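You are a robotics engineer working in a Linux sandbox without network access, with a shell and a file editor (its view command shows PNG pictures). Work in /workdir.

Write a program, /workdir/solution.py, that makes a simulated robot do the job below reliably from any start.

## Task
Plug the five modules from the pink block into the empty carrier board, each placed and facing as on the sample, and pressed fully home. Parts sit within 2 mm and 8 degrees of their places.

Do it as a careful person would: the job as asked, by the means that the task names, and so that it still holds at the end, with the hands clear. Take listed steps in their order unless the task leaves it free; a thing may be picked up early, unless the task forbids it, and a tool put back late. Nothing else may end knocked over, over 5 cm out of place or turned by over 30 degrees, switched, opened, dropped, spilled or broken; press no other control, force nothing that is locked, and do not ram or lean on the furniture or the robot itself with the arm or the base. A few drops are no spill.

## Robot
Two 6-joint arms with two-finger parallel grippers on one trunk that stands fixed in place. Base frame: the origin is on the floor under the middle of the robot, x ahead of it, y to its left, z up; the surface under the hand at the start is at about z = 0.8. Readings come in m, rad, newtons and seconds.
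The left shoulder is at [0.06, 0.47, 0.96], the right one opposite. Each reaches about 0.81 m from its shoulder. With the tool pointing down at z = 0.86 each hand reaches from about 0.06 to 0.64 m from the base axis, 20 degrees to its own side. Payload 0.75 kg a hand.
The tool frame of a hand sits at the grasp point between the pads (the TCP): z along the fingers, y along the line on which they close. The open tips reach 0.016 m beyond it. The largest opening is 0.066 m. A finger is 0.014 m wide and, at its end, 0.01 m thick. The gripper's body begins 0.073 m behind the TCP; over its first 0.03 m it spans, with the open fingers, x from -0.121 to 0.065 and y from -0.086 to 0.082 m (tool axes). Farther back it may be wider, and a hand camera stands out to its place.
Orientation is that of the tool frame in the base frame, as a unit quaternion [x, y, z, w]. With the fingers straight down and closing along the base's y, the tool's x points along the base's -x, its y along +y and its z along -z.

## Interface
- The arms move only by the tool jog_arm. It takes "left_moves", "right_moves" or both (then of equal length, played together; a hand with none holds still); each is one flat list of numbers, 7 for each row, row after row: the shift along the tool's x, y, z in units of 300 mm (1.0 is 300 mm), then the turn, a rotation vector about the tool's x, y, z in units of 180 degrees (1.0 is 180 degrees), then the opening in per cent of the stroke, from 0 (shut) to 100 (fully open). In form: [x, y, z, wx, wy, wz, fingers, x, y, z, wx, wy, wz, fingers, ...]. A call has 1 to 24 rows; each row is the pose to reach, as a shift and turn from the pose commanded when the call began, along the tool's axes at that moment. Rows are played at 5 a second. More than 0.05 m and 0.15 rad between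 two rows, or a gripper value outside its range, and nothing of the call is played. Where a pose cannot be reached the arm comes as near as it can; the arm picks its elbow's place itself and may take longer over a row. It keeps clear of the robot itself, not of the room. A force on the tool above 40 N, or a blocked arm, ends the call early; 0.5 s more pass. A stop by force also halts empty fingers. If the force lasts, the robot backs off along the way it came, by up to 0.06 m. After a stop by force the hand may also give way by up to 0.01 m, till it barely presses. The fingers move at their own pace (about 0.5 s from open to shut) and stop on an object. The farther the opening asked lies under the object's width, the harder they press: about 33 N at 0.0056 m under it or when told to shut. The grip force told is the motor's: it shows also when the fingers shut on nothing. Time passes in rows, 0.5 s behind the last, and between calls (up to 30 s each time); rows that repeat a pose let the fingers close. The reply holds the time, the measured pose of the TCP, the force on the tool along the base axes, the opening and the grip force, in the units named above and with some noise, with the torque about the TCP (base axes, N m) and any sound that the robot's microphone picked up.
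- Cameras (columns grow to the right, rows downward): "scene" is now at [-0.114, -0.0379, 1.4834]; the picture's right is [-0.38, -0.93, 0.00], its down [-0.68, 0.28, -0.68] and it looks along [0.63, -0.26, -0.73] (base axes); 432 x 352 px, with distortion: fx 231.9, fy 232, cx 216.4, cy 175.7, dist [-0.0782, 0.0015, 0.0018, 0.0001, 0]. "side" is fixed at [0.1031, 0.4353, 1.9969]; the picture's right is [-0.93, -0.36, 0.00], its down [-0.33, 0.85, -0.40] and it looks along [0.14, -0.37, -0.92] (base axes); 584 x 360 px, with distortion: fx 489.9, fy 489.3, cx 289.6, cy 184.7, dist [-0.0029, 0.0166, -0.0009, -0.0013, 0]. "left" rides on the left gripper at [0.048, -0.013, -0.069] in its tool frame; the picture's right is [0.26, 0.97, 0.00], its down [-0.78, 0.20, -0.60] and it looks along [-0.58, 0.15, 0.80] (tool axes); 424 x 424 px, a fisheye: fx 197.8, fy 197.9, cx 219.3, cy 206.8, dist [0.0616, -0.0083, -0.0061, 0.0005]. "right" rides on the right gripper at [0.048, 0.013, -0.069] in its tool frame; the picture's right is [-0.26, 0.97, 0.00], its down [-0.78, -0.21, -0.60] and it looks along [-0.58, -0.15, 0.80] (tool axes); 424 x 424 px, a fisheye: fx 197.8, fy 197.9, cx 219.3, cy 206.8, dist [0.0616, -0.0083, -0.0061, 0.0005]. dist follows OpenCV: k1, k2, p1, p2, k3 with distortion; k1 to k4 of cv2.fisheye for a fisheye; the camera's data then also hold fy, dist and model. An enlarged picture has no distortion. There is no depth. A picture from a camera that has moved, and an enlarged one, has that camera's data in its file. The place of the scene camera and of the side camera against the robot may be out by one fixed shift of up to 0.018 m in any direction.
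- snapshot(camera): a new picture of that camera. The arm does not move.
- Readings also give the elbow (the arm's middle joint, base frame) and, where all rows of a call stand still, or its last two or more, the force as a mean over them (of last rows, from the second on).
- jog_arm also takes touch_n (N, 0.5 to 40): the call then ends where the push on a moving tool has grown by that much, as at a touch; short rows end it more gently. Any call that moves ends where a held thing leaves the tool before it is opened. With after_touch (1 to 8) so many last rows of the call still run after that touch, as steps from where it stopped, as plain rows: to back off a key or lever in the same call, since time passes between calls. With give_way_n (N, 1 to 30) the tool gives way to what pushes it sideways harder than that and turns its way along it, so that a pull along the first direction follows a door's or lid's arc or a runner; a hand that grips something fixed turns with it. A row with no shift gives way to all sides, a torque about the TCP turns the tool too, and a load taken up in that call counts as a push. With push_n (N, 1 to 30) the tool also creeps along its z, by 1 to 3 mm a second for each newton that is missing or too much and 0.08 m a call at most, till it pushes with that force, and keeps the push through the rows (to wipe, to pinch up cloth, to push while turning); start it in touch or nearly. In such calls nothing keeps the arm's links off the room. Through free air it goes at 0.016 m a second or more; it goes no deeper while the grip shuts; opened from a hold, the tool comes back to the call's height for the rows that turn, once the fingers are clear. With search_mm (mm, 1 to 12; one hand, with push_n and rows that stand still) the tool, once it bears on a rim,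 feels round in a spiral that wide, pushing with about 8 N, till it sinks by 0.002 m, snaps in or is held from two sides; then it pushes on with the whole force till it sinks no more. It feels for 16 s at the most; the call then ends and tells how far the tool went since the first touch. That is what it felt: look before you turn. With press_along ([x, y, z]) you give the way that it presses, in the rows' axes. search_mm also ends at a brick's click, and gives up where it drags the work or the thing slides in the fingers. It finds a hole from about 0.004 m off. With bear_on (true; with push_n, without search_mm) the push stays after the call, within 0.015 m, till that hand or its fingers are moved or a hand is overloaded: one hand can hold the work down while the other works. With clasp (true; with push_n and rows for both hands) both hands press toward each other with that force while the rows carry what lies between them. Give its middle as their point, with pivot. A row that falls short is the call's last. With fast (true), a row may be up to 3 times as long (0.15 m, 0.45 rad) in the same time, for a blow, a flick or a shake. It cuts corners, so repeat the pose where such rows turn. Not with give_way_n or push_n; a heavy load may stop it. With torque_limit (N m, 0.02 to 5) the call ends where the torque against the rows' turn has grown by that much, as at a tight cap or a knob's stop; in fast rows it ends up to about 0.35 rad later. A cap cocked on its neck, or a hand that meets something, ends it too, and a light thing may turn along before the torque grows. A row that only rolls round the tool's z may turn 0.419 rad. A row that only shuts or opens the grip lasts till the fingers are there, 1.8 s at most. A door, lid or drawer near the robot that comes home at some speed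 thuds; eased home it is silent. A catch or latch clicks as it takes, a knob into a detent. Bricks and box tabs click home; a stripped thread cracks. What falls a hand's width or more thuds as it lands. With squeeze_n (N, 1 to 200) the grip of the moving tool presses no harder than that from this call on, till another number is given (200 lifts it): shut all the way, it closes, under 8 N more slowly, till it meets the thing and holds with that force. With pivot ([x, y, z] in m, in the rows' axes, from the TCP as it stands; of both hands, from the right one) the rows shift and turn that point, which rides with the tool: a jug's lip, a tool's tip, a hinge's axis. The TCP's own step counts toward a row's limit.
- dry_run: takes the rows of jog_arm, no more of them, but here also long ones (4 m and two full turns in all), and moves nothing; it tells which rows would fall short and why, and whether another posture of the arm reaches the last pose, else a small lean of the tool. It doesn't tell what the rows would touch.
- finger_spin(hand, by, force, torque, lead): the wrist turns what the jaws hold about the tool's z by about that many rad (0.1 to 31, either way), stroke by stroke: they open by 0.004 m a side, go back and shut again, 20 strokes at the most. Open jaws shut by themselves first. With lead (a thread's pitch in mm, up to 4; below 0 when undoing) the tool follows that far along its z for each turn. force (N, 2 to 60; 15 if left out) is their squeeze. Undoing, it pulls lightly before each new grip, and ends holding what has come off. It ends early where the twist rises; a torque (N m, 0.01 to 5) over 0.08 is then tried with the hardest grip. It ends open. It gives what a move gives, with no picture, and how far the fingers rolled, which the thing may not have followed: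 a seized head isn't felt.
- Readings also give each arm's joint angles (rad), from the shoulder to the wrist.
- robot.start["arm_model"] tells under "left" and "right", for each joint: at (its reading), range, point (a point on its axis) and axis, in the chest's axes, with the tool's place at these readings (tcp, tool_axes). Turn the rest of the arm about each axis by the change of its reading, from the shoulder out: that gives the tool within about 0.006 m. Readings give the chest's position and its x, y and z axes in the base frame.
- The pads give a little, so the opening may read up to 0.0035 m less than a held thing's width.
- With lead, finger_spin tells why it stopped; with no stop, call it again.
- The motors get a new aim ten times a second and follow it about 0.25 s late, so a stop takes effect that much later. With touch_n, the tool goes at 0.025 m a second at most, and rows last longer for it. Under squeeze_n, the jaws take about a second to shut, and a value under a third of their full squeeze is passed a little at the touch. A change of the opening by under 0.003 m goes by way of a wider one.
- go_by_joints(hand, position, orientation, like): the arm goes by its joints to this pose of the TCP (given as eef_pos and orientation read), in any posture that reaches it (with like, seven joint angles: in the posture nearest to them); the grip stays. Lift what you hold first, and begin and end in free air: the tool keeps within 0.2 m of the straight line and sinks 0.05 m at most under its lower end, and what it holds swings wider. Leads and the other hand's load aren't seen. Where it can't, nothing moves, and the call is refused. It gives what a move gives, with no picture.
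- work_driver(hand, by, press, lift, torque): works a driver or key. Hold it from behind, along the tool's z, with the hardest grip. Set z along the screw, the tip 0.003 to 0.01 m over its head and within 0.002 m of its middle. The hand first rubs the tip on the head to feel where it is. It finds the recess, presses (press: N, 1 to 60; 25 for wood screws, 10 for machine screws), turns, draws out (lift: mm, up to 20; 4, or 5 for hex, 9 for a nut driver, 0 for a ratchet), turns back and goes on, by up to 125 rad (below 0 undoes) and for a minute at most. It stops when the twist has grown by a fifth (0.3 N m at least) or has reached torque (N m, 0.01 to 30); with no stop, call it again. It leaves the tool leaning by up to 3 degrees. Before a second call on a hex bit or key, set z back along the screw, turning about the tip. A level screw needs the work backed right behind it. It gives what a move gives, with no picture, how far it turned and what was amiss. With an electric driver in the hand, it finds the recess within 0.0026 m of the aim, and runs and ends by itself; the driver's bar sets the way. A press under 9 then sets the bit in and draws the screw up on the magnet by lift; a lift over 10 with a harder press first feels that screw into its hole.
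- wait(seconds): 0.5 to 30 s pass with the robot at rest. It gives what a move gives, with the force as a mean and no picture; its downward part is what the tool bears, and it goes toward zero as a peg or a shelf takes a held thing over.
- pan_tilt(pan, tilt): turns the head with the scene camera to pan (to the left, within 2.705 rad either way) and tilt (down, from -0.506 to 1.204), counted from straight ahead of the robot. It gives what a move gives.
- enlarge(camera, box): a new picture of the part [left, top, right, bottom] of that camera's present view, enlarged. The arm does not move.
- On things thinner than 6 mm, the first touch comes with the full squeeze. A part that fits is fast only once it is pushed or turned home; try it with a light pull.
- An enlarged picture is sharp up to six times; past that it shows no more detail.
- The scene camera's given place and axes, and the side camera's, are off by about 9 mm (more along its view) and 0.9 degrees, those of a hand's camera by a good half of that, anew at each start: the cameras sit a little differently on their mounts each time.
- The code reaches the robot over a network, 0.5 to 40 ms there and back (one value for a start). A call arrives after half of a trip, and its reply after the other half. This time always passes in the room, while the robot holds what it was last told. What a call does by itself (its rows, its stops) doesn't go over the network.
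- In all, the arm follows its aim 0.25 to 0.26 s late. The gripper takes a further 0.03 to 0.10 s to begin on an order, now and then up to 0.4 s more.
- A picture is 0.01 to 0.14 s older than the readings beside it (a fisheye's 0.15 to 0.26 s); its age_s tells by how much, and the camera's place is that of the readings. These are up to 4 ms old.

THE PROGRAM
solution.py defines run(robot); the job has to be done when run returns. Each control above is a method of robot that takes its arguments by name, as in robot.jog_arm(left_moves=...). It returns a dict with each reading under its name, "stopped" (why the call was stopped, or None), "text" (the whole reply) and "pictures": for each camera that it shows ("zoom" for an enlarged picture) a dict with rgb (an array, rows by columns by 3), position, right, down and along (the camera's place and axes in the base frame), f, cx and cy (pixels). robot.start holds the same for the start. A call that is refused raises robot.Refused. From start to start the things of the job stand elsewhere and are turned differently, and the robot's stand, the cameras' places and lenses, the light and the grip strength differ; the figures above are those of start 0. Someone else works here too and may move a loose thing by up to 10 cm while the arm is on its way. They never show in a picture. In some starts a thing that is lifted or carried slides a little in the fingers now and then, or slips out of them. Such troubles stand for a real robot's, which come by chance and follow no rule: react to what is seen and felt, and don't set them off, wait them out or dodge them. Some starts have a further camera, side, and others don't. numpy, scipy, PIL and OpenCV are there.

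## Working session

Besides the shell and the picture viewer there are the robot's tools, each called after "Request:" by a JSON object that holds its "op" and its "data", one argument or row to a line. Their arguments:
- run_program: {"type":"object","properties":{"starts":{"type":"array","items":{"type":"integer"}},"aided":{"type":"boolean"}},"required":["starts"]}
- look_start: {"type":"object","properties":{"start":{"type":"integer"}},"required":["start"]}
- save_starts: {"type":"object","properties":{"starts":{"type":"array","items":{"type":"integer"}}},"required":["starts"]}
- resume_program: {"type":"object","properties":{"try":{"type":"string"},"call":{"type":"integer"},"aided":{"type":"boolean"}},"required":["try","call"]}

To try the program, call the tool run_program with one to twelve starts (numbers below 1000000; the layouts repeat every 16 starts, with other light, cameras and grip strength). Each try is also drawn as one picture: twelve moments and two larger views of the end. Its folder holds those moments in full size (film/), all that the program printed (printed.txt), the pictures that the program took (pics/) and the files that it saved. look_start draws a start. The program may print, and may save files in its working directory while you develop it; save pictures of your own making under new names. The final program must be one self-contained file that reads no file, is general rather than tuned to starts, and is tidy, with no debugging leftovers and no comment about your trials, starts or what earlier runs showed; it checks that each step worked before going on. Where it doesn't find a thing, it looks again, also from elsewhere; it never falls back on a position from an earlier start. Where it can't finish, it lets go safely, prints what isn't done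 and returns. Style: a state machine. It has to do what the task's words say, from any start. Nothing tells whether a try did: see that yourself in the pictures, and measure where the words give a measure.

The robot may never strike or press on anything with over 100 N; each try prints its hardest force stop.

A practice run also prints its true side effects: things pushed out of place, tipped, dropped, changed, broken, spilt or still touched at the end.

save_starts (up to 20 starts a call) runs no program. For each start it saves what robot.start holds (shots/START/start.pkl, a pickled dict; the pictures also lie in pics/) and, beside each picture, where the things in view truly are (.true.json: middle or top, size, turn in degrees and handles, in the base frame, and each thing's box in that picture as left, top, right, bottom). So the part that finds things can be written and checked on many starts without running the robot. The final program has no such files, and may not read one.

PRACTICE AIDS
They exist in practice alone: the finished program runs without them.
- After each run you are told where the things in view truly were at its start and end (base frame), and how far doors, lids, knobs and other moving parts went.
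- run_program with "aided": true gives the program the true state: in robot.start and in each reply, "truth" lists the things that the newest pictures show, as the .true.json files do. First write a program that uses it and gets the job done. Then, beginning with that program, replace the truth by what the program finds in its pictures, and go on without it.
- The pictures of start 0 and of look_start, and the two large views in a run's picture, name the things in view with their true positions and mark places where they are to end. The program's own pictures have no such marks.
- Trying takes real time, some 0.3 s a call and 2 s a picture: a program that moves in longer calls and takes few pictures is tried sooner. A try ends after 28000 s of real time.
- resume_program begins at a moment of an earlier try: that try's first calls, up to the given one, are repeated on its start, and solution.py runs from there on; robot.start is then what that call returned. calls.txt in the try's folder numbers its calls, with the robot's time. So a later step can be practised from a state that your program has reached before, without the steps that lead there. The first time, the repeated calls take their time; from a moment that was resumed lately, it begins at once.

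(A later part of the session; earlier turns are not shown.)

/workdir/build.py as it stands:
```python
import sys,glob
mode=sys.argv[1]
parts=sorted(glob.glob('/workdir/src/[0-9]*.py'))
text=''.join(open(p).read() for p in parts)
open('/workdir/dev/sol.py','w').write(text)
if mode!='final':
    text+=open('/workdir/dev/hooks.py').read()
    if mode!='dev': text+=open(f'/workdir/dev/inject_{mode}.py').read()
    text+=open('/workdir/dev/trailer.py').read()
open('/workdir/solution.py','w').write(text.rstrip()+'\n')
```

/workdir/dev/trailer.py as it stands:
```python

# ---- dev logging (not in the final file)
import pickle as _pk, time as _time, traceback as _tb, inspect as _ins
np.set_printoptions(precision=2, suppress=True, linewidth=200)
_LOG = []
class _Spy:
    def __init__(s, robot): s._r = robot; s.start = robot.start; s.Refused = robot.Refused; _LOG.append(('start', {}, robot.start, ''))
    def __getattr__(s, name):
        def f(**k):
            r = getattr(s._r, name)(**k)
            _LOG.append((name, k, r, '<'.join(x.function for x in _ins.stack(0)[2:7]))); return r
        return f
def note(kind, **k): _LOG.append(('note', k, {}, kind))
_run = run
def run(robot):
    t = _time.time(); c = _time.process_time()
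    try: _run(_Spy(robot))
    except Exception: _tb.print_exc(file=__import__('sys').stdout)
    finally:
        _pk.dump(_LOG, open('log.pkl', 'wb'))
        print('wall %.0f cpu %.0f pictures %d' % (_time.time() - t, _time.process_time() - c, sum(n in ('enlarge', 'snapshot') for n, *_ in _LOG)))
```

View /workdir/v/t1.png

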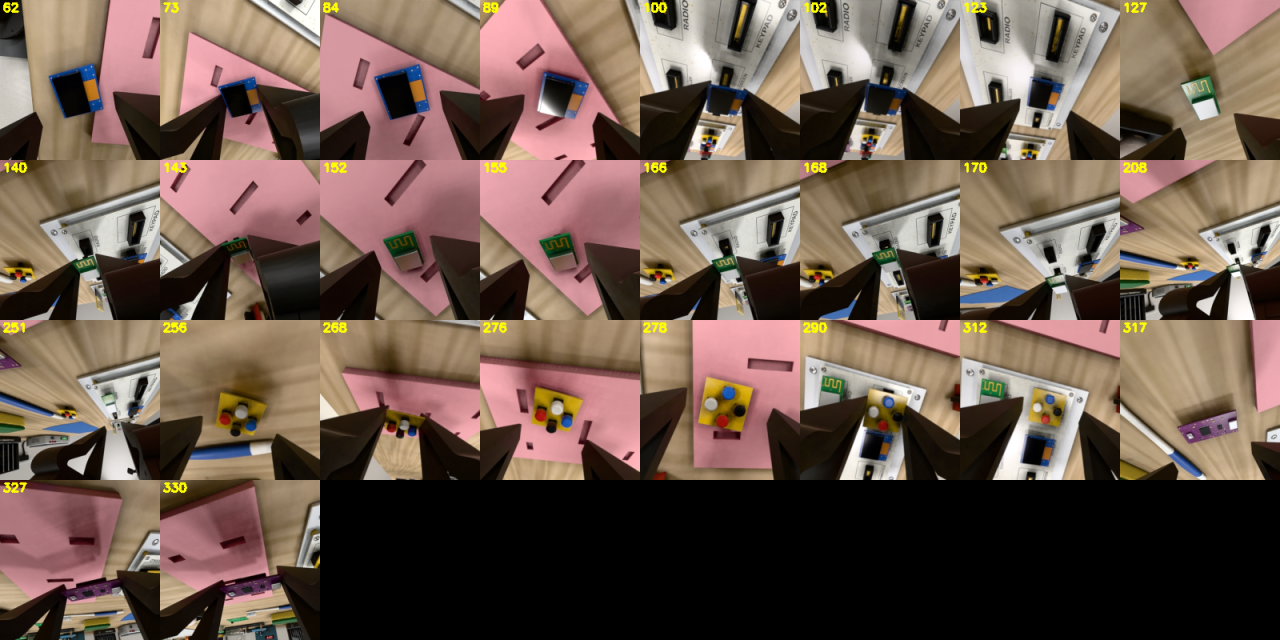

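```bash
cd /workdir && python3 build.py dev
```

```text
(no output)
```

Request:
{"op": "run_program", "data": {
  "starts": [330004,310009,340014,350004],
  "aided": true
}}

```text
start 330004: the program ran to its end; ended at 491 s after 345 calls; force stops 0; side effects: none; picture: runs/029_start330004/film.png
truly, at the start (base frame, m): purple controller module middle [0.408, -0.205, 0.808], turned -64.0 degrees; green radio module middle [0.555, -0.16, 0.808], turned -1.0 degrees; red thumbstick module middle [0.589, 0.053, 0.819], turned -80.0 degrees; blue screen module middle [0.378, -0.027, 0.807], turned -146.0 degrees; yellow keypad module middle [0.597, -0.043, 0.81], turned 32.0 degrees; white trackball middle [0.492, -0.22, 0.818], turned -108.0 degrees; black parts tray middle [0.492, -0.22, 0.808], turned -108.0 degrees; pink antistatic block middle [0.478, -0.066, 0.804], turned -90.0 degrees; flux brush middle [0.65, 0.0, 0.808], turned -90.0 degrees
truly, at the end (base frame, m): purple controller module middle [0.503, 0.112, 0.82], turned -90.0 degrees; green radio module middle [0.503, 0.05, 0.82], turned -90.0 degrees; red thumbstick module middle [0.455, 0.135, 0.832], turned -90.0 degrees; blue screen module middle [0.455, 0.09, 0.82], turned -90.0 degrees; yellow keypad module middle [0.455, 0.045, 0.823], turned -90.0 degrees; white trackball middle [0.492, -0.22, 0.818], turned -108.0 degrees; black parts tray middle [0.492, -0.22, 0.808], turned -108.0 degrees; direction pad middle [0.686, -0.537, 0.827], turned to 0.0 degrees (shut 0.0, open 5.0); gamepad front shell middle [0.686, -0.556, 0.814], turned -90.0 degrees
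truly, parts that move: direction pad turns from 0 (shut) to 5 (open) degrees: 0 at the start, 0 to 0 on the way, 0 at the end
All five modules are plugged in as on the sample.
wall 694 cpu 73 pictures 54

start 310009: the program ran to its end; ended at 933 s after 629 calls; force stops 0; side effects: none; picture: runs/029_start310009/film.png
truly, at the start (base frame, m): purple controller module middle [0.542, -0.017, 0.808], turned -6.0 degrees; green radio module middle [0.521, -0.139, 0.808], turned 162.0 degrees; red thumbstick module middle [0.317, 0.018, 0.812], turned 19.0 degrees; blue screen module middle [0.336, -0.075, 0.807], turned 110.0 degrees; yellow keypad module middle [0.554, 0.071, 0.81], turned 61.0 degrees; pink antistatic block middle [0.428, -0.066, 0.804], turned -90.0 degrees; white trackball middle [0.525, -0.214, 0.818], turned -62.0 degrees; black parts tray middle [0.525, -0.214, 0.808], turned -62.0 degrees; flux brush middle [0.6, 0.0, 0.808], turned -90.0 degrees; small green lead board middle [0.68, -0.15, 0.804], turned -90.0 degrees
truly, at the end (base frame, m): purple controller module middle [0.453, 0.112, 0.82], turned -90.0 degrees; green radio module middle [0.453, 0.05, 0.82], turned -89.0 degrees; red thumbstick module middle [0.405, 0.135, 0.832], turned -90.0 degrees; blue screen module middle [0.405, 0.09, 0.82], turned -90.0 degrees; yellow keypad module middle [0.405, 0.045, 0.823], turned -90.0 degrees; white trackball middle [0.525, -0.214, 0.818], turned -62.0 degrees; direction pad middle [0.637, -0.537, 0.827], turned to 0.0 degrees (shut 0.0, open 5.0); black parts tray middle [0.525, -0.214, 0.808], turned -62.0 degrees; gamepad front shell middle [0.636, -0.556, 0.814], turned -90.0 degrees
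truly, parts that move: direction pad turns from 0 (shut) to 5 (open) degrees: 0 at the start, 0 to 0 on the way, 0 at the end
All five modules are plugged in as on the sample.
wall 1332 cpu 192 pictures 89

start 340014: the program ran to its end; ended at 364 s after 274 calls; force stops 0; side effects: none; picture: runs/029_start340014/film.png
truly, at the start (base frame, m): purple controller module middle [0.424, -0.168, 0.808], turned -153.0 degrees; green radio module middle [0.336, 0.022, 0.808], turned -68.0 degrees; red thumbstick module middle [0.435, -0.007, 0.819], turned -167.0 degrees; blue screen module middle [0.547, -0.045, 0.807], turned 4.0 degrees; yellow keypad module middle [0.55, 0.059, 0.81], turned -81.0 degrees; pink antistatic block middle [0.428, -0.066, 0.804], turned -90.0 degrees; white trackball middle [0.544, -0.171, 0.818], turned -93.0 degrees; black parts tray middle [0.544, -0.171, 0.808], turned -93.0 degrees; flux brush middle [0.6, 0.0, 0.808], turned -90.0 degrees; small green lead board middle [0.68, -0.15, 0.804], turned -90.0 degrees; bench cloth middle [0.673, 0.238, 0.801]
truly, at the end (base frame, m): purple controller module middle [0.453, 0.112, 0.82], turned -90.0 degrees; green radio module middle [0.453, 0.05, 0.82], turned -90.0 degrees; red thumbstick module middle [0.405, 0.135, 0.832], turned -90.0 degrees; blue screen module middle [0.405, 0.09, 0.82], turned -90.0 degrees; yellow keypad module middle [0.405, 0.045, 0.823], turned -89.0 degrees; direction pad middle [0.637, -0.537, 0.827], turned to 0.0 degrees (shut 0.0, open 5.0); gamepad front shell middle [0.636, -0.556, 0.814], turned -90.0 degrees; white trackball middle [0.544, -0.171, 0.818], turned -93.0 degrees; black parts tray middle [0.544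, -0.171, 0.808], turned -93.0 degrees; thumbstick cap middle [0.714, -0.52, 0.811], turned -90.0 degrees; gamepad back shell middle [0.625, -0.713, 0.821], turned -90.0 degrees
truly, parts that move: direction pad turns from 0 (shut) to 5 (open) degrees: 0 at the start, 0 to 0 on the way, 0 at the end
All five modules are plugged in as on the sample.
wall 512 cpu 42 pictures 44

start 350004: the program ran to its end; ended at 653 s after 505 calls; force stops 0; side effects: none; picture: runs/029_start350004/film.png
truly, at the start (base frame, m): purple controller module middle [0.408, -0.205, 0.808], turned -64.0 degrees; green radio module middle [0.555, -0.16, 0.808], turned -1.0 degrees; red thumbstick module middle [0.589, 0.053, 0.819], turned -80.0 degrees; blue screen module middle [0.378, -0.027, 0.807], turned -146.0 degrees; yellow keypad module middle [0.597, -0.043, 0.81], turned 32.0 degrees; white trackball middle [0.492, -0.22, 0.818], turned -108.0 degrees; black parts tray middle [0.492, -0.22, 0.808], turned -108.0 degrees; pink antistatic block middle [0.478, -0.066, 0.804], turned -90.0 degrees; flux brush middle [0.65, 0.0, 0.808], turned -90.0 degrees; small green lead board middle [0.73, -0.15, 0.804], turned -90.0 degrees
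truly, at the end (base frame, m): purple controller module middle [0.503, 0.112, 0.82], turned -90.0 degrees; green radio module middle [0.503, 0.05, 0.821], turned -91.0 degrees; red thumbstick module middle [0.455, 0.135, 0.832], turned -90.0 degrees; blue screen module middle [0.455, 0.089, 0.82], turned -90.0 degrees; yellow keypad module middle [0.455, 0.045, 0.823], turned -90.0 degrees; white trackball middle [0.492, -0.22, 0.818], turned -108.0 degrees; black parts tray middle [0.492, -0.22, 0.808], turned -108.0 degrees; direction pad middle [0.686, -0.537, 0.827], turned to 0.0 degrees (shut 0.0, open 5.0); gamepad front shell middle [0.686, -0.556, 0.814], turned -90.0 degrees
truly, parts that move: direction pad turns from 0 (shut) to 5 (open) degrees: 0 at the start, 0 to 0 on the way, 0 at the end
plug_in (controller): the module did not snap home
plug_in (controller): the module did not snap home
plug_in (controller): the module did not snap home
plug_in (controller): the module did not snap home
All five modules are plugged in as on the sample.
wall 941 cpu 89 pictures 64
```

```bash
cd /workdir; ls; ls dev; wc -l src/*; ls runs | tail -20
```

```text
__pycache__
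build.py
dev
ed.py
pics
runs
shots
solution.py
src
start0
tile.py
trace.txt
v
20_vision_v1.py
__pycache__
all.pkl
ba.py
board.pkl
brief.sh
calls.py
collect.py
dbg.py
exp1.py
exp2.py
exp3.py
fit_all.py
fit_board.py
fit_fing.py
hooks.py
inject_drop.py
inject_rough.py
inject_stand.py
layouts.py
leads.py
lib.py
mkheld.py
mkset.py
mos.py
mosall.py
rect.py
rect2.py
reid.py
sample.pkl
seated.py
seg.py
sets
show.py
sol.py
solution_022.py
solution_024.py
solution_027.py
src_016
src_017
src_020
src_024
t1.py
t2.py
t3.py
t_conf.py
t_land.py
t_rel.py
t_rel2.py
t_slots.py
t_tray.py
th.py
tm.py
tp.py
tq.py
trailer.py
ts.py
tv.py
vis.py
   89 src/00_head.py
  148 src/10_shapes.py
  331 src/20_vision.py
  318 src/30_arm.py
  229 src/40_plan.py
  540 src/50_job.py
 1655 total
024_start31411
024_start42820
024_start54229
024_start65638
024_start77047
024_start88456
024_start99865
025_start65638
026_start65638
027_start300001
027_start310009
027_start320015
027_start330004
027_start42820
027_start65638
028_start330004
029_start310009
029_start330004
029_start340014
029_start350004
```

```bash
cd /workdir; cat src/50_job*
```

```text
# ---------------------------------------------------------------- the job

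ENTRY = SOCKET_TOP + PLUG_END - SEATED      # a module's height over its seat when the plug meets the socket's rim
TRAVEL_HEIGHT = 100
# Where to look: for the boards, on the table before the robot; for the modules, round the pink block.
SURVEY_PLACES = [(400, 30), (400, 250), (400, -200), (550, 30)]
SEARCH_PLACES = [(0, 20), (-170, 20), (150, 20), (-100, 190), (100, 190), (-330, 60), (310, 40)]


class State(Enum):
    """Each state's value names the method of Job that does its work and gives the next state."""
    SURVEY = 'survey'
    CALIBRATE = 'calibrate'
    READ_SAMPLE = 'read_sample'
    SEARCH = 'search'
    PLAN = 'plan'
    APPROACH = 'approach'
    GRASP = 'grasp'
    CARRY = 'carry'
    ALIGN = 'align'
    PLUG_IN = 'plug_in'
    SET_DOWN = 'set_down'
    PUT_BACK = 'put_back'
    RELEASE = 'release'
    INSPECT = 'inspect'
    RECOVER = 'recover'
    CHECK = 'check'
    DONE = 'done'


class Job:
    MOST_STEPS = 400
    MOST_SETBACKS = 10      # for one module, or for getting ready

    def __init__(self, robot):
        self.body = Body(robot)
        self.head = Head(self.body)
        self.arms = [Arm(self.body, hand) for hand in ('left', 'right')]
        self.bench = Bench()
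        self.move = None                                    # the move under way
        self.held = None                                    # its module's pose in the tool frame, while gripped
        self.origin = None                                  # the tool's pose when it took the module
        self.goal = None                                    # the tool's pose that puts the module in its place
        self.looks = 0                                      # hovers since the last try at a grasp
        self.misses = 0                                     # setbacks with the present grip
        self.jolted = False                                 # whether an arm was stopped since the last check
        self.setbacks = Counter()
        self.failures = {module: [] for module in MODULES}  # hand and tool pose of grasps not to be repeated
        self.refuted = {module: [] for module in MODULES}   # places where a module seemed to be, and was not

    def run(self):
        state = State.SURVEY
        for _ in range(self.MOST_STEPS):
            try:
                state = getattr(self, state.value)()
            except (Setback, ValueError, cv2.error) as setback:     # the latter: a fit with nothing to go by
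                subject = self.move.module if self.move else None
                print(f'{state.value}{f" ({subject.name})" if subject else ""}: {setback}')
                self.setbacks[subject] += 1
                state = State.RECOVER
            if state is State.DONE or max(self.setbacks.values(), default=0) > 2 * self.MOST_SETBACKS:
                break
        self.finish()

    def pending(self):
        """The modules that are neither mounted nor given up."""
        return [m for m in MODULES if m not in self.bench.mounted and self.setbacks[m] < self.MOST_SETBACKS]

    def missing(self):
        return [module for module in self.pending() if module not in self.bench.loose]

    def planner(self, module, bench):
        return Planner(bench, self.arms, module, bench.loose[module], self.failures[module])

    def make_way(self, arm=None):
        for other in self.arms:
            if other is not arm:
                other.park()

    def hand_views(self, place, distance, radius, arms=None):
        """Pictures of the place from one viewpoint after another, each unlike the earlier ones."""
        for arm in arms or sorted(self.arms, key=lambda arm: norm(arm.shoulder - place)):
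            poses = arm.viewpoints(place, [distance])
            if len(poses) < 12:
                poses = arm.viewpoints(place, [distance, 1.5 * distance, 2 * distance])
            if not poses:
                continue
            postures = arm.joints_for(np.array(poses)) * (3, 3, 3, 2, 2, 0.7)
            novelty = 100 - norm(postures - postures.mean(0))
            for _ in range(min(7, len(poses))):
                choice = novelty.argmax()
                novelty = np.minimum(novelty, norm(postures - postures[choice]))
                self.make_way(arm)
                arm.travel(poses[choice], 120, FULL_GAP)
                yield arm.look(place, radius)

    # -- getting ready

    def survey(self):
        """With the scene camera, find the carrier, the sample, the pink block and, to keep clear of it, the tray."""
        for arm in self.arms:
            arm.back_off()
        self.make_way()
        bench = self.bench
        place = np.array([*SURVEY_PLACES[self.setbacks[None] % len(SURVEY_PLACES)], TABLE])
        self.head.face(place)
        wide = self.head.look(place, 400)
        if bench.carrier is None:
            bench.carrier = self.find_flat(wide, place, BOARD, BOARD_TOP, 'carrier')
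        wide.screens = [(BOARD, bench.carrier)]
        if bench.sample is None:
            bench.sample = self.find_flat(wide, bench.carrier[:3, 3], SAMPLE, BOARD_TOP, 'sample')
        wide.screens.append((SAMPLE_SPACE, bench.sample))
        if bench.block is None:
            bench.block = self.find_flat(wide, bench.carrier[:3, 3], BLOCK, BLOCK_TOP, 'pink block')
        with suppress(Setback):
            bench.tray = self.find_flat(wide, bench.block[:3, 3], TRAY, TRAY_TOP, 'tray')
        return State.CALIBRATE

    def find_flat(self, wide, place, shape, top, name):
        """The pose of a level thing with its face that high over the table, sought round the place in a wide view."""
        level, tried = TABLE + top + shape.middle[2], []
        for _, guess in match(wide, shape, np.array([*place[:2], level]), UPRIGHT, 320, round(shape.radius / 3.4)):
            middle = at_height(wide, apply(guess, shape.middle), level)
            if len(tried) < 3 and all(norm(middle - other) > 50 for other in tried):
                tried.append(middle)
                view = self.head.look(middle, 115)
                fit = fit_resting(view, shape, middle, UPRIGHT, 30, 2)
                if fit.edges > 0.68 and fit.colours > 0.45:
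                    return frame(turn(Z * heading(fit.pose)), at_height(view, fit.pose[:3, 3], TABLE + top))
        raise Setback(f'the {name} does not show where it seemed to be')

    def calibrate(self):
        """Find each hand's fingers in its camera, then learn the arm's errors from views of the carrier."""
        carrier = self.bench.carrier
        for arm in self.arms:
            if arm.mount is arm.given_mount:
                self.find_fingers(arm)
            if len(arm.sightings) >= 3:
                continue
            for view in self.hand_views(carrier[:3, 3], 230, 115, [arm]):
                turns = [turn(Z * yaw * DEG) @ carrier[:3, :3] for yaw in (-7, 0, 7)]
                fit = fit_resting(view, BOARD, carrier[:3, 3], turns, 60, 1)
                if fit.edges > 0.7 and fit.doubt < 1:
                    miss = offset(carrier, fit.pose)
                    arm.learn(view, fit.pose, carrier)
                    if len(arm.sightings) >= 3 and norm(miss[:3]) < 2.5 and norm(miss[3:]) < 0.6 * DEG:
                        break
            if len(arm.sightings) < 3:
                raise Setback(f'the {arm.hand} camera did not find the carrier')
        return State.READ_SAMPLE

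    def find_fingers(self, arm):
        mounts = []
        self.make_way(arm)
        for x, y, opening in ((400, 250, 55), (400, 250, 30), (450, 150, 45), (380, 80, 35), (480, 330, 50)):
            arm.travel(frame(pointing(0), (x, arm.side * y, TABLE + 170)), 130, opening)
            view = arm.look(apply(arm.tool, (0, 0, -3)), opening / 2 + 22)
            view.screens = []
            fit = fit_fingers(view, finger_shape(arm.gap), view.tool)
            if fit.edges > 0.7:
                mount = inv(fit.pose) @ view.pose
                for other in mounts:
                    if norm(offset(*map(inv, (mount, other)))[:3]) < 2:
                        arm.mount = moved(mount, offset(mount, other) / 2)
                        return
                mounts.append(mount)
        raise Setback(f'the {arm.hand} camera did not find its fingers')

    def read_sample(self):
        """See which way each module faces on the sample."""
        bench, evidence = self.bench, np.zeros(len(MODULES))
        middle = apply(bench.sample, SAMPLE.middle)
        for view in self.hand_views(middle, 200, 100):
            fit = fit_resting(view, SAMPLE, middle, [bench.sample[:3, :3]], 20, 1)
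            if fit.edges < 0.6:
                continue
            bench.sample = levelled(fit.pose)
            evidence += [right_way_round(view, module.shape, fit.pose @ module.seat()) for module in MODULES]
            if np.abs(evidence).min() > 0.1:
                bench.facing = {m: 0.0 if e > 0 else math.pi for m, e in zip(MODULES, evidence)}
                return State.SEARCH
        raise Setback('the modules on the sample could not be made out')

    # -- finding and choosing

    def search(self):
        """Look for the modules whose place is not known: with the scene camera, then from nearby with the hands."""
        bench = self.bench
        self.make_way()
        view = self.head.look(bench.block[:3, 3], 200)
        if not self.follow_block(view):
            with suppress(Setback):
                bench.block = self.find_flat(view, bench.block[:3, 3], BLOCK, BLOCK_TOP, 'pink block')
        row = unit(bench.block[:3, 3] - bench.carrier[:3, 3]) * (1, 1, 0)
        places = [bench.block[:3, 3] + across * row + ahead * np.cross(Z, row) for across, ahead in SEARCH_PLACES]
        scene_views = ((self.head.look(place, 150), place) for place in places)
        hand_views = ((view, place) for first in (0, 1) for place in places
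                      for view in itertools.islice(self.hand_views(place, 250, 160), first, first + 1))
        likely = []
        for count, (view, place) in enumerate(itertools.chain(scene_views, hand_views)):
            likely += self.candidates(view, place)
            for score, module, pose in sorted(likely, key=lambda candidate: -candidate[0]):
                free = all(norm(pose[:2, 3] - other[:2, 3]) > 16 for _, other in bench.modules())
                if module in self.missing() and free and score > 0.76 - 0.02 * count:
                    bench.loose[module] = pose
            if not self.missing():
                return State.PLAN
        for module in self.missing():
            print(f'search: the {module.name} module is not to be seen')
            self.setbacks[module] += self.MOST_SETBACKS // 2
        return State.PLAN

    def candidates(self, view, place):
        """(score, module, pose) for whatever looks like a missing module in the picture."""
        bench, found = self.bench, []
        view.screens += [(SAMPLE_SPACE, bench.sample)] + bench.modules()
        relief = Relief([(BOARD, bench.carrier), (BLOCK, bench.block)])
        floors = [(spot, min(relief.at(spot), TABLE + BOARD_TOP)) for spot in spots(view, place, 190, 22)]
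        floors = [(at_height(view, spot, floor + PLUG_END), floor) for spot, floor in floors]
        for module in self.missing():
            rough = [match(view, module.shape, spot, ROUGH, 14, 20)[0] for spot, _ in floors]
            scores = [score + 0.3 * painted(view, module, pose) for score, pose in rough]
            for index in np.argsort(scores)[::-1][:4]:
                floor = floors[index][1]
                fit = identify(view, module, apply(rough[index][1], module.shape.middle), 12, floor)
                if fit is None or view.shows(apply(fit.pose, module.shape.corners)).mean() < 0.7:
                    continue
                middle = apply(fit.pose, module.shape.middle)
                pose = shift(at_height(view, middle, floor + module.shape.height(fit.pose)) - middle) @ fit.pose
                refuted = sum(norm(pose[:2, 3] - other) < 15 for other in self.refuted[module])
                pale = max(0, 0.7 - painted(view, module, fit.pose))
                found.append((fit.score - 0.08 * refuted - 0.25 * pale, module, pose))
                if found[-1][0] > 0.76:
                    break
        return found

    def plan(self):
        """Choose the next move, an easy one if there is a choice."""
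        bench, last = self.bench, self.move and self.move.arm
        self.move = None
        if not self.pending() or (self.jolted and bench.mounted):
            return State.CHECK
        self.jolted = False
        moves = [self.planner(module, bench).easiest() for module in self.pending() if module in bench.loose]
        ranks = [(self.rank(move) + 2 * (move.arm is not last), move) for move in moves]
        if not ranks:
            return State.SEARCH
        rank, move = min(ranks, key=lambda pair: pair[0])
        if np.isinf(rank):
            print(f'plan: the {move.module.name} module is out of reach')
            self.setbacks[move.module] += 2
            self.refuted[move.module].append(bench.loose.pop(move.module)[:2, 3])
            return State.PLAN
        self.move = move
        return State.APPROACH

    def rank(self, move):
        """Early come modules whose seat lies between two others, or that mounted ones would hinder; tall ones late."""
        bench, module = self.bench, move.module
        sides = {np.sign(m.socket[0] - module.socket[0]) for m in MODULES if m.socket[1] == module.socket[1]}
        rank = move.cost + 2 * self.setbacks[module] + module.shape.corners[:, 2].max() / 3 - 9 * (len(sides) == 3)
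        seats = [bench.seat(other)[:2, 3] for other in self.pending() if other is not module]
        if np.isfinite(move.cost) and any(norm(seat - bench.loose[module][:2, 3]) < 80 for seat in seats):
            later = self.planner(module, bench.without_others(module)).easiest()
            rank -= 3 * np.clip(later.cost - move.cost, 0, 30)
        return rank + 150 * self.crowded(module)

    def crowded(self, module):
        """Whether a loose module lies so near this one's seat that it could get caught under it."""
        seat = self.bench.seat(module)[:2, 3]
        return any(norm(pose[:2, 3] - seat) < module.shape.radius + other.shape.radius
                   for other, pose in self.bench.loose.items() if other is not module)

    # -- taking a module

    def approach(self):
        """Hover over the module, see exactly how it lies, and fit the grasp to that."""
        bench, arm, module, grasp = self.bench, self.move.arm, self.move.module, self.move.grasp
        pose = bench.loose[module]
        tool = pose @ grasp['pose']
        self.make_way(arm)
        rise = max(30, apply(pose, module.shape.corners)[:, 2].max() + TIP + 12 - tool[2, 3])
        arm.travel(shift(Z * rise) @ tool, TRAVEL_HEIGHT, grasp['width'] + 14)
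        self.failures[module].append((arm.hand, tool))
        self.look_at(arm, module, pose)
        self.failures[module].pop()
        self.looks += 1
        move = self.planner(module, bench).move(arm, keep=tool)
        if np.isinf(move.cost) or move.cost > self.move.cost + 4 * self.looks:
            return State.PLAN
        self.move = move
        change = offset(tool, bench.loose[module] @ move.grasp['pose'])
        near = norm(change[:2]) < 15 and norm(change[3:]) < 16 * DEG
        return State.GRASP if near or self.looks > 3 else State.APPROACH

    def look_at(self, arm, module, expected):
        """Find the module near the expected pose with the hand's camera, and the pink block if it is beside it."""
        bench, middle = self.bench, apply(expected, module.shape.middle)
        view = arm.look(middle, module.shape.radius + 28)
        view.screens += bench.modules(but=module)
        fit = identify(view, module, middle, 18, middle[2] - module.shape.height(expected), expected)
        if fit is None:
            self.refuted[module].append(expected[:2, 3])
            raise Setback('the module is not where it was')
        bench.loose[module] = fit.pose
        view.screens.append((module.shape, fit.pose))
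        self.follow_block(view)

    def follow_block(self, view):
        """Correct the pink block's pose by its edges, as it gets nudged; tells whether they showed."""
        fit = fit_edges(view, BLOCK, self.bench.block, (24, 12, 6, 3, 2), leeway=SLIDING)
        if fit.edges > 0.55:
            self.bench.block = frame(turn(Z * heading(fit.pose)), (*fit.pose[:2, 3], TABLE + BLOCK_TOP))
        return fit.edges > 0.55

    def grasp(self):
        """Go down round the module and close on it."""
        arm, module, grasp = self.move.arm, self.move.module, self.move.grasp
        pose = self.bench.loose[module]
        tool = pose @ grasp['pose']
        self.failures[module].append((arm.hand, tool))
        self.looks = 0
        arm.opening = min(FULL_GAP, grasp['width'] + 2 * grasp['room'])
        above = shift(Z * (grasp['depth'] + 6)) @ tool
        if arm.lower(above, 9) > 2:
            raise Setback('the fingers were held up above the module')
        arm.centre(above, 1.2)
        short = arm.lower(tool, 4.5)
        if short > max(grasp['depth'] - 3, min(1.0 + 0.3 * len(self.failures[module]), 2.0)):
            raise Setback(f'the fingers were held up {short:.1f} mm above the grasp')
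        arm.grip(0)
        if not self.gripping():
            raise Setback(f'the fingers closed to {arm.gap:.1f} mm')
        self.failures[module].pop()
        self.held = inv(arm.tool) @ pose
        self.held[1, 3] = 0
        self.origin, self.misses = arm.tool, 0
        del self.bench.loose[module]
        return State.CARRY

    def gripping(self):
        gap, grasp = self.move.arm.gap, self.move.grasp
        if not grasp['exact']:
            return gap > 3
        return grasp['width'] - 4 < gap < min(grasp['width'] + 3, grasp['span'] + 1.5)

    # -- bringing it to its place

    def destination(self):
        return self.bench.seat(self.move.module) if self.move.rest is None else self.bench.block @ self.move.rest

    def carry(self):
        """Carry the module, no higher than the things on the way ask, to just over its destination."""
        arm = self.move.arm
        hover = shift(Z * (ENTRY + 12 if self.move.rest is None else 16)) @ self.destination() @ inv(self.held)
        way = np.linspace(arm.tool[:3, 3], hover[:3, 3], 40)
        highest = Relief(self.bench.things()).at(way, 45).max() - TABLE
        arm.travel(hover, max(highest, 32) + 38)
        if not self.gripping():
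            raise Setback('the module left the fingers')
        self.goal = self.destination() @ inv(self.held)
        return State.ALIGN if self.move.grasp['exact'] else State.SET_DOWN

    def align(self):
        """See in one picture how the module sits in the fingers and where its destination is."""
        bench, move, arm, module = self.bench, self.move, self.move.arm, self.move.module
        place = self.destination()
        view = arm.look((place[:3, 3] + apply(arm.tool, self.held[:3, 3])) / 2 - 5 * Z, 62)
        pose = self.fit_held(view)
        self.held = inv(view.tool) @ pose
        grasps = np.array([move.grasp, move.grasp])
        grasps['pose'][1] = inv(self.held)
        slip = offset(inv(move.grasp['pose']), self.held)
        planner = Planner(bench, self.arms, module, pose)
        meant, actual = planner.effort(arm, place[None], grasps)[0]
        if norm(slip[:3]) > 5 or norm(slip[3:]) > 7 * DEG or actual > meant + 10:
            better = planner.best(arm, grasps[1:], np.zeros(1))
            if np.isfinite(better.cost):
                self.move = better
                return State.CARRY
        view.screens += [(module.shape, pose)] + bench.modules()
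        if move.rest is None:
            board = fit_edges(view, BOARD, bench.carrier, CLOSING, leeway=FIXED)
            if board.edges < 0.6:
                raise Setback('the carrier does not show under the module')
            self.goal = board.pose @ module.seat(bench.facing[module]) @ inv(self.held)
            return State.PLUG_IN
        if not self.follow_block(view):
            raise Setback('the pink block does not show under the module')
        self.goal = place @ inv(self.held)
        return State.SET_DOWN

    def fit_held(self, view):
        shape, expected = self.move.module.shape, view.tool @ self.held
        fit = fit_edges(view, shape, expected, CLOSING, leeway=(6, 6, 6, 0.1, 0.1, 0.1))
        if fit.edges < 0.85:
            turns = [turn(view.tool[:3, 1] * a * DEG) @ expected[:3, :3] for a in range(-48, 49, 8)]
            guesses = match(view, shape, apply(expected, shape.middle), turns, 14)
            slipped = max((fit_edges(view, shape, T, CLOSING) for _, T in guesses[:3]), key=lambda other: other.edges)
            fit = slipped if slipped.edges > fit.edges + 0.1 else fit
        if fit.edges < 0.6:
            raise Setback('the module does not show in the fingers')
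        return fit.pose

    def plug_in(self):
        """Steer the plug into the socket, let the socket guide it, and press until it snaps home."""
        arm, goal = self.move.arm, self.goal
        above = shift(Z * (ENTRY + 2.5)) @ goal
        arm.lower(above, 4)
        arm.centre(above, 0.7)
        self.body.sounds.clear()
        line = goal
        for _ in range(24):
            arm.steer(shift(Z * (arm.height_over(line) - 2.2)) @ line)
            snapped = any('snap' in sound or 'click' in sound for sound in self.body.sounds)
            entered = snapped or arm.height_over(goal) < ENTRY - 2.5
            if entered and line is goal:
                line = frame(goal[:3, :3], arm.tool[:3, 3])
            if arm.push - arm.friction > (12 if snapped else 24 if entered else 14):
                break
        if not entered:
            raise Setback('the plug bears on the rim of the socket')
        if not snapped and arm.height_over(goal) > 0.5:
            raise Setback('the module did not snap home')
        return State.RELEASE

    def set_down(self):
        """Stand the module on the pink block, for another grasp."""
        arm = self.move.arm
        arm.lower(shift(Z * 4) @ self.goal, 6)
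        arm.centre(shift(Z * 4) @ self.goal, 2)
        if arm.lower(shift(-Z * 8) @ self.goal, 2) < 1:
            raise Setback('the module did not meet the pink block')
        return State.RELEASE

    def put_back(self):
        """Give up this grip: stand the module where it was taken from."""
        arm = self.move.arm
        arm.travel(shift(Z * 20) @ self.origin, TRAVEL_HEIGHT)
        arm.lower(self.origin, 4)
        self.release()
        return self.start_over()

    def release(self):
        """Let the module go, and rise."""
        self.bench.loose[self.move.module] = self.move.arm.tool @ self.held
        self.open_wide()
        self.move.arm.move(shift(Z * 45) @ self.move.arm.tool)
        return State.INSPECT

    def open_wide(self):
        """Open past the module's outermost edges, so that it is free to settle."""
        arm, grasp = self.move.arm, self.move.grasp
        self.held = None
        arm.grip(max(grasp['span'], arm.gap) + 2 * grasp['room'])

    def inspect(self):
        """See that the module has stayed as it was put."""
        bench, arm, module = self.bench, self.move.arm, self.move.module
        if self.move.rest is not None:
            self.failures[module].append((arm.hand, self.origin))
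            self.look_at(arm, module, bench.loose[module])
            return State.PLAN
        place = bench.seat(module)[:3, 3]
        further = itertools.islice(self.hand_views(place, 160, 75, [arm]), 2)
        if not any(self.sits_home(view, module) for view in itertools.chain([arm.look(place, 65)], further)):
            raise Setback('the module does not sit home')
        del bench.loose[module]
        bench.mounted[module] = module.seat(bench.facing[module])
        return State.PLAN

    def sits_home(self, view, module):
        """Whether the picture shows the module right down in its socket, and facing as on the sample."""
        bench, shape, seat = self.bench, module.shape, module.seat(self.bench.facing[module])
        others = bench.modules(but=module)
        board = fit_edges(view, BOARD, bench.carrier, CLOSING, others + [(shape, bench.carrier @ seat)], FIXED)
        fit = fit_edges(view, shape, board.pose @ seat, (8, 6, 3, 2), others, (2, 2, 2, 0.05, 0.05, 0.05))
        miss = offset(board.pose @ seat, fit.pose)
        seen = board.edges > 0.6 and fit.edges > 0.6 and right_way_round(view, shape, fit.pose) > -0.03
        return seen and norm(miss[:2]) < 1.8 and miss[2] < 1.2 and norm(miss[3:]) < 5 * DEG

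    # -- setbacks and the end

    def recover(self):
        """Back off; go on with the module if it is still in the fingers, else look for it anew."""
        if self.move is None:
            for arm in self.arms:
                arm.back_off()
            if self.setbacks[None] >= self.MOST_SETBACKS:
                return State.DONE
            return State.SEARCH if self.bench.facing else State.SURVEY
        arm = self.move.arm
        self.jolted |= arm.astray
        self.body.call('wait', seconds=1)
        if self.held is not None and self.gripping():
            arm.back_off()
            self.misses += 1
            return State.CARRY if self.misses < (4 if self.move.rest is None else 2) else State.PUT_BACK
        if arm.opening == 0:
            self.open_wide()
        arm.back_off()
        return self.start_over()

    def start_over(self):
        self.bench.loose.pop(self.move.module, None)
        self.held = self.move = None
        return State.SEARCH

    def check(self):
        """After a jolt, and at the end, see that the mounted modules still sit home."""
        bench = self.bench
        self.jolted = False
        doubted = list(bench.mounted)
        for view in itertools.islice(self.hand_views(apply(bench.carrier, (0, 5, 12)), 180, 85), 4):
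            doubted = [module for module in doubted if not self.sits_home(view, module)]
            if not doubted:
                break
        for module in doubted:
            print(f'check: the {module.name} module does not sit home')
            self.setbacks[module] += 2
            del bench.mounted[module]
        if not self.pending():
            return State.DONE
        return State.SEARCH if self.missing() else State.PLAN

    def finish(self):
        try:
            if self.held is not None:
                self.put_back()
            self.make_way()
        except Setback as setback:
            print(f'finish: {setback}')
        left = [module.name for module in MODULES if module not in self.bench.mounted]
        print(f'Not plugged in: {", ".join(left)}.' if left else 'All five modules are plugged in as on the sample.')


def run(robot):
    Job(robot).run()
```

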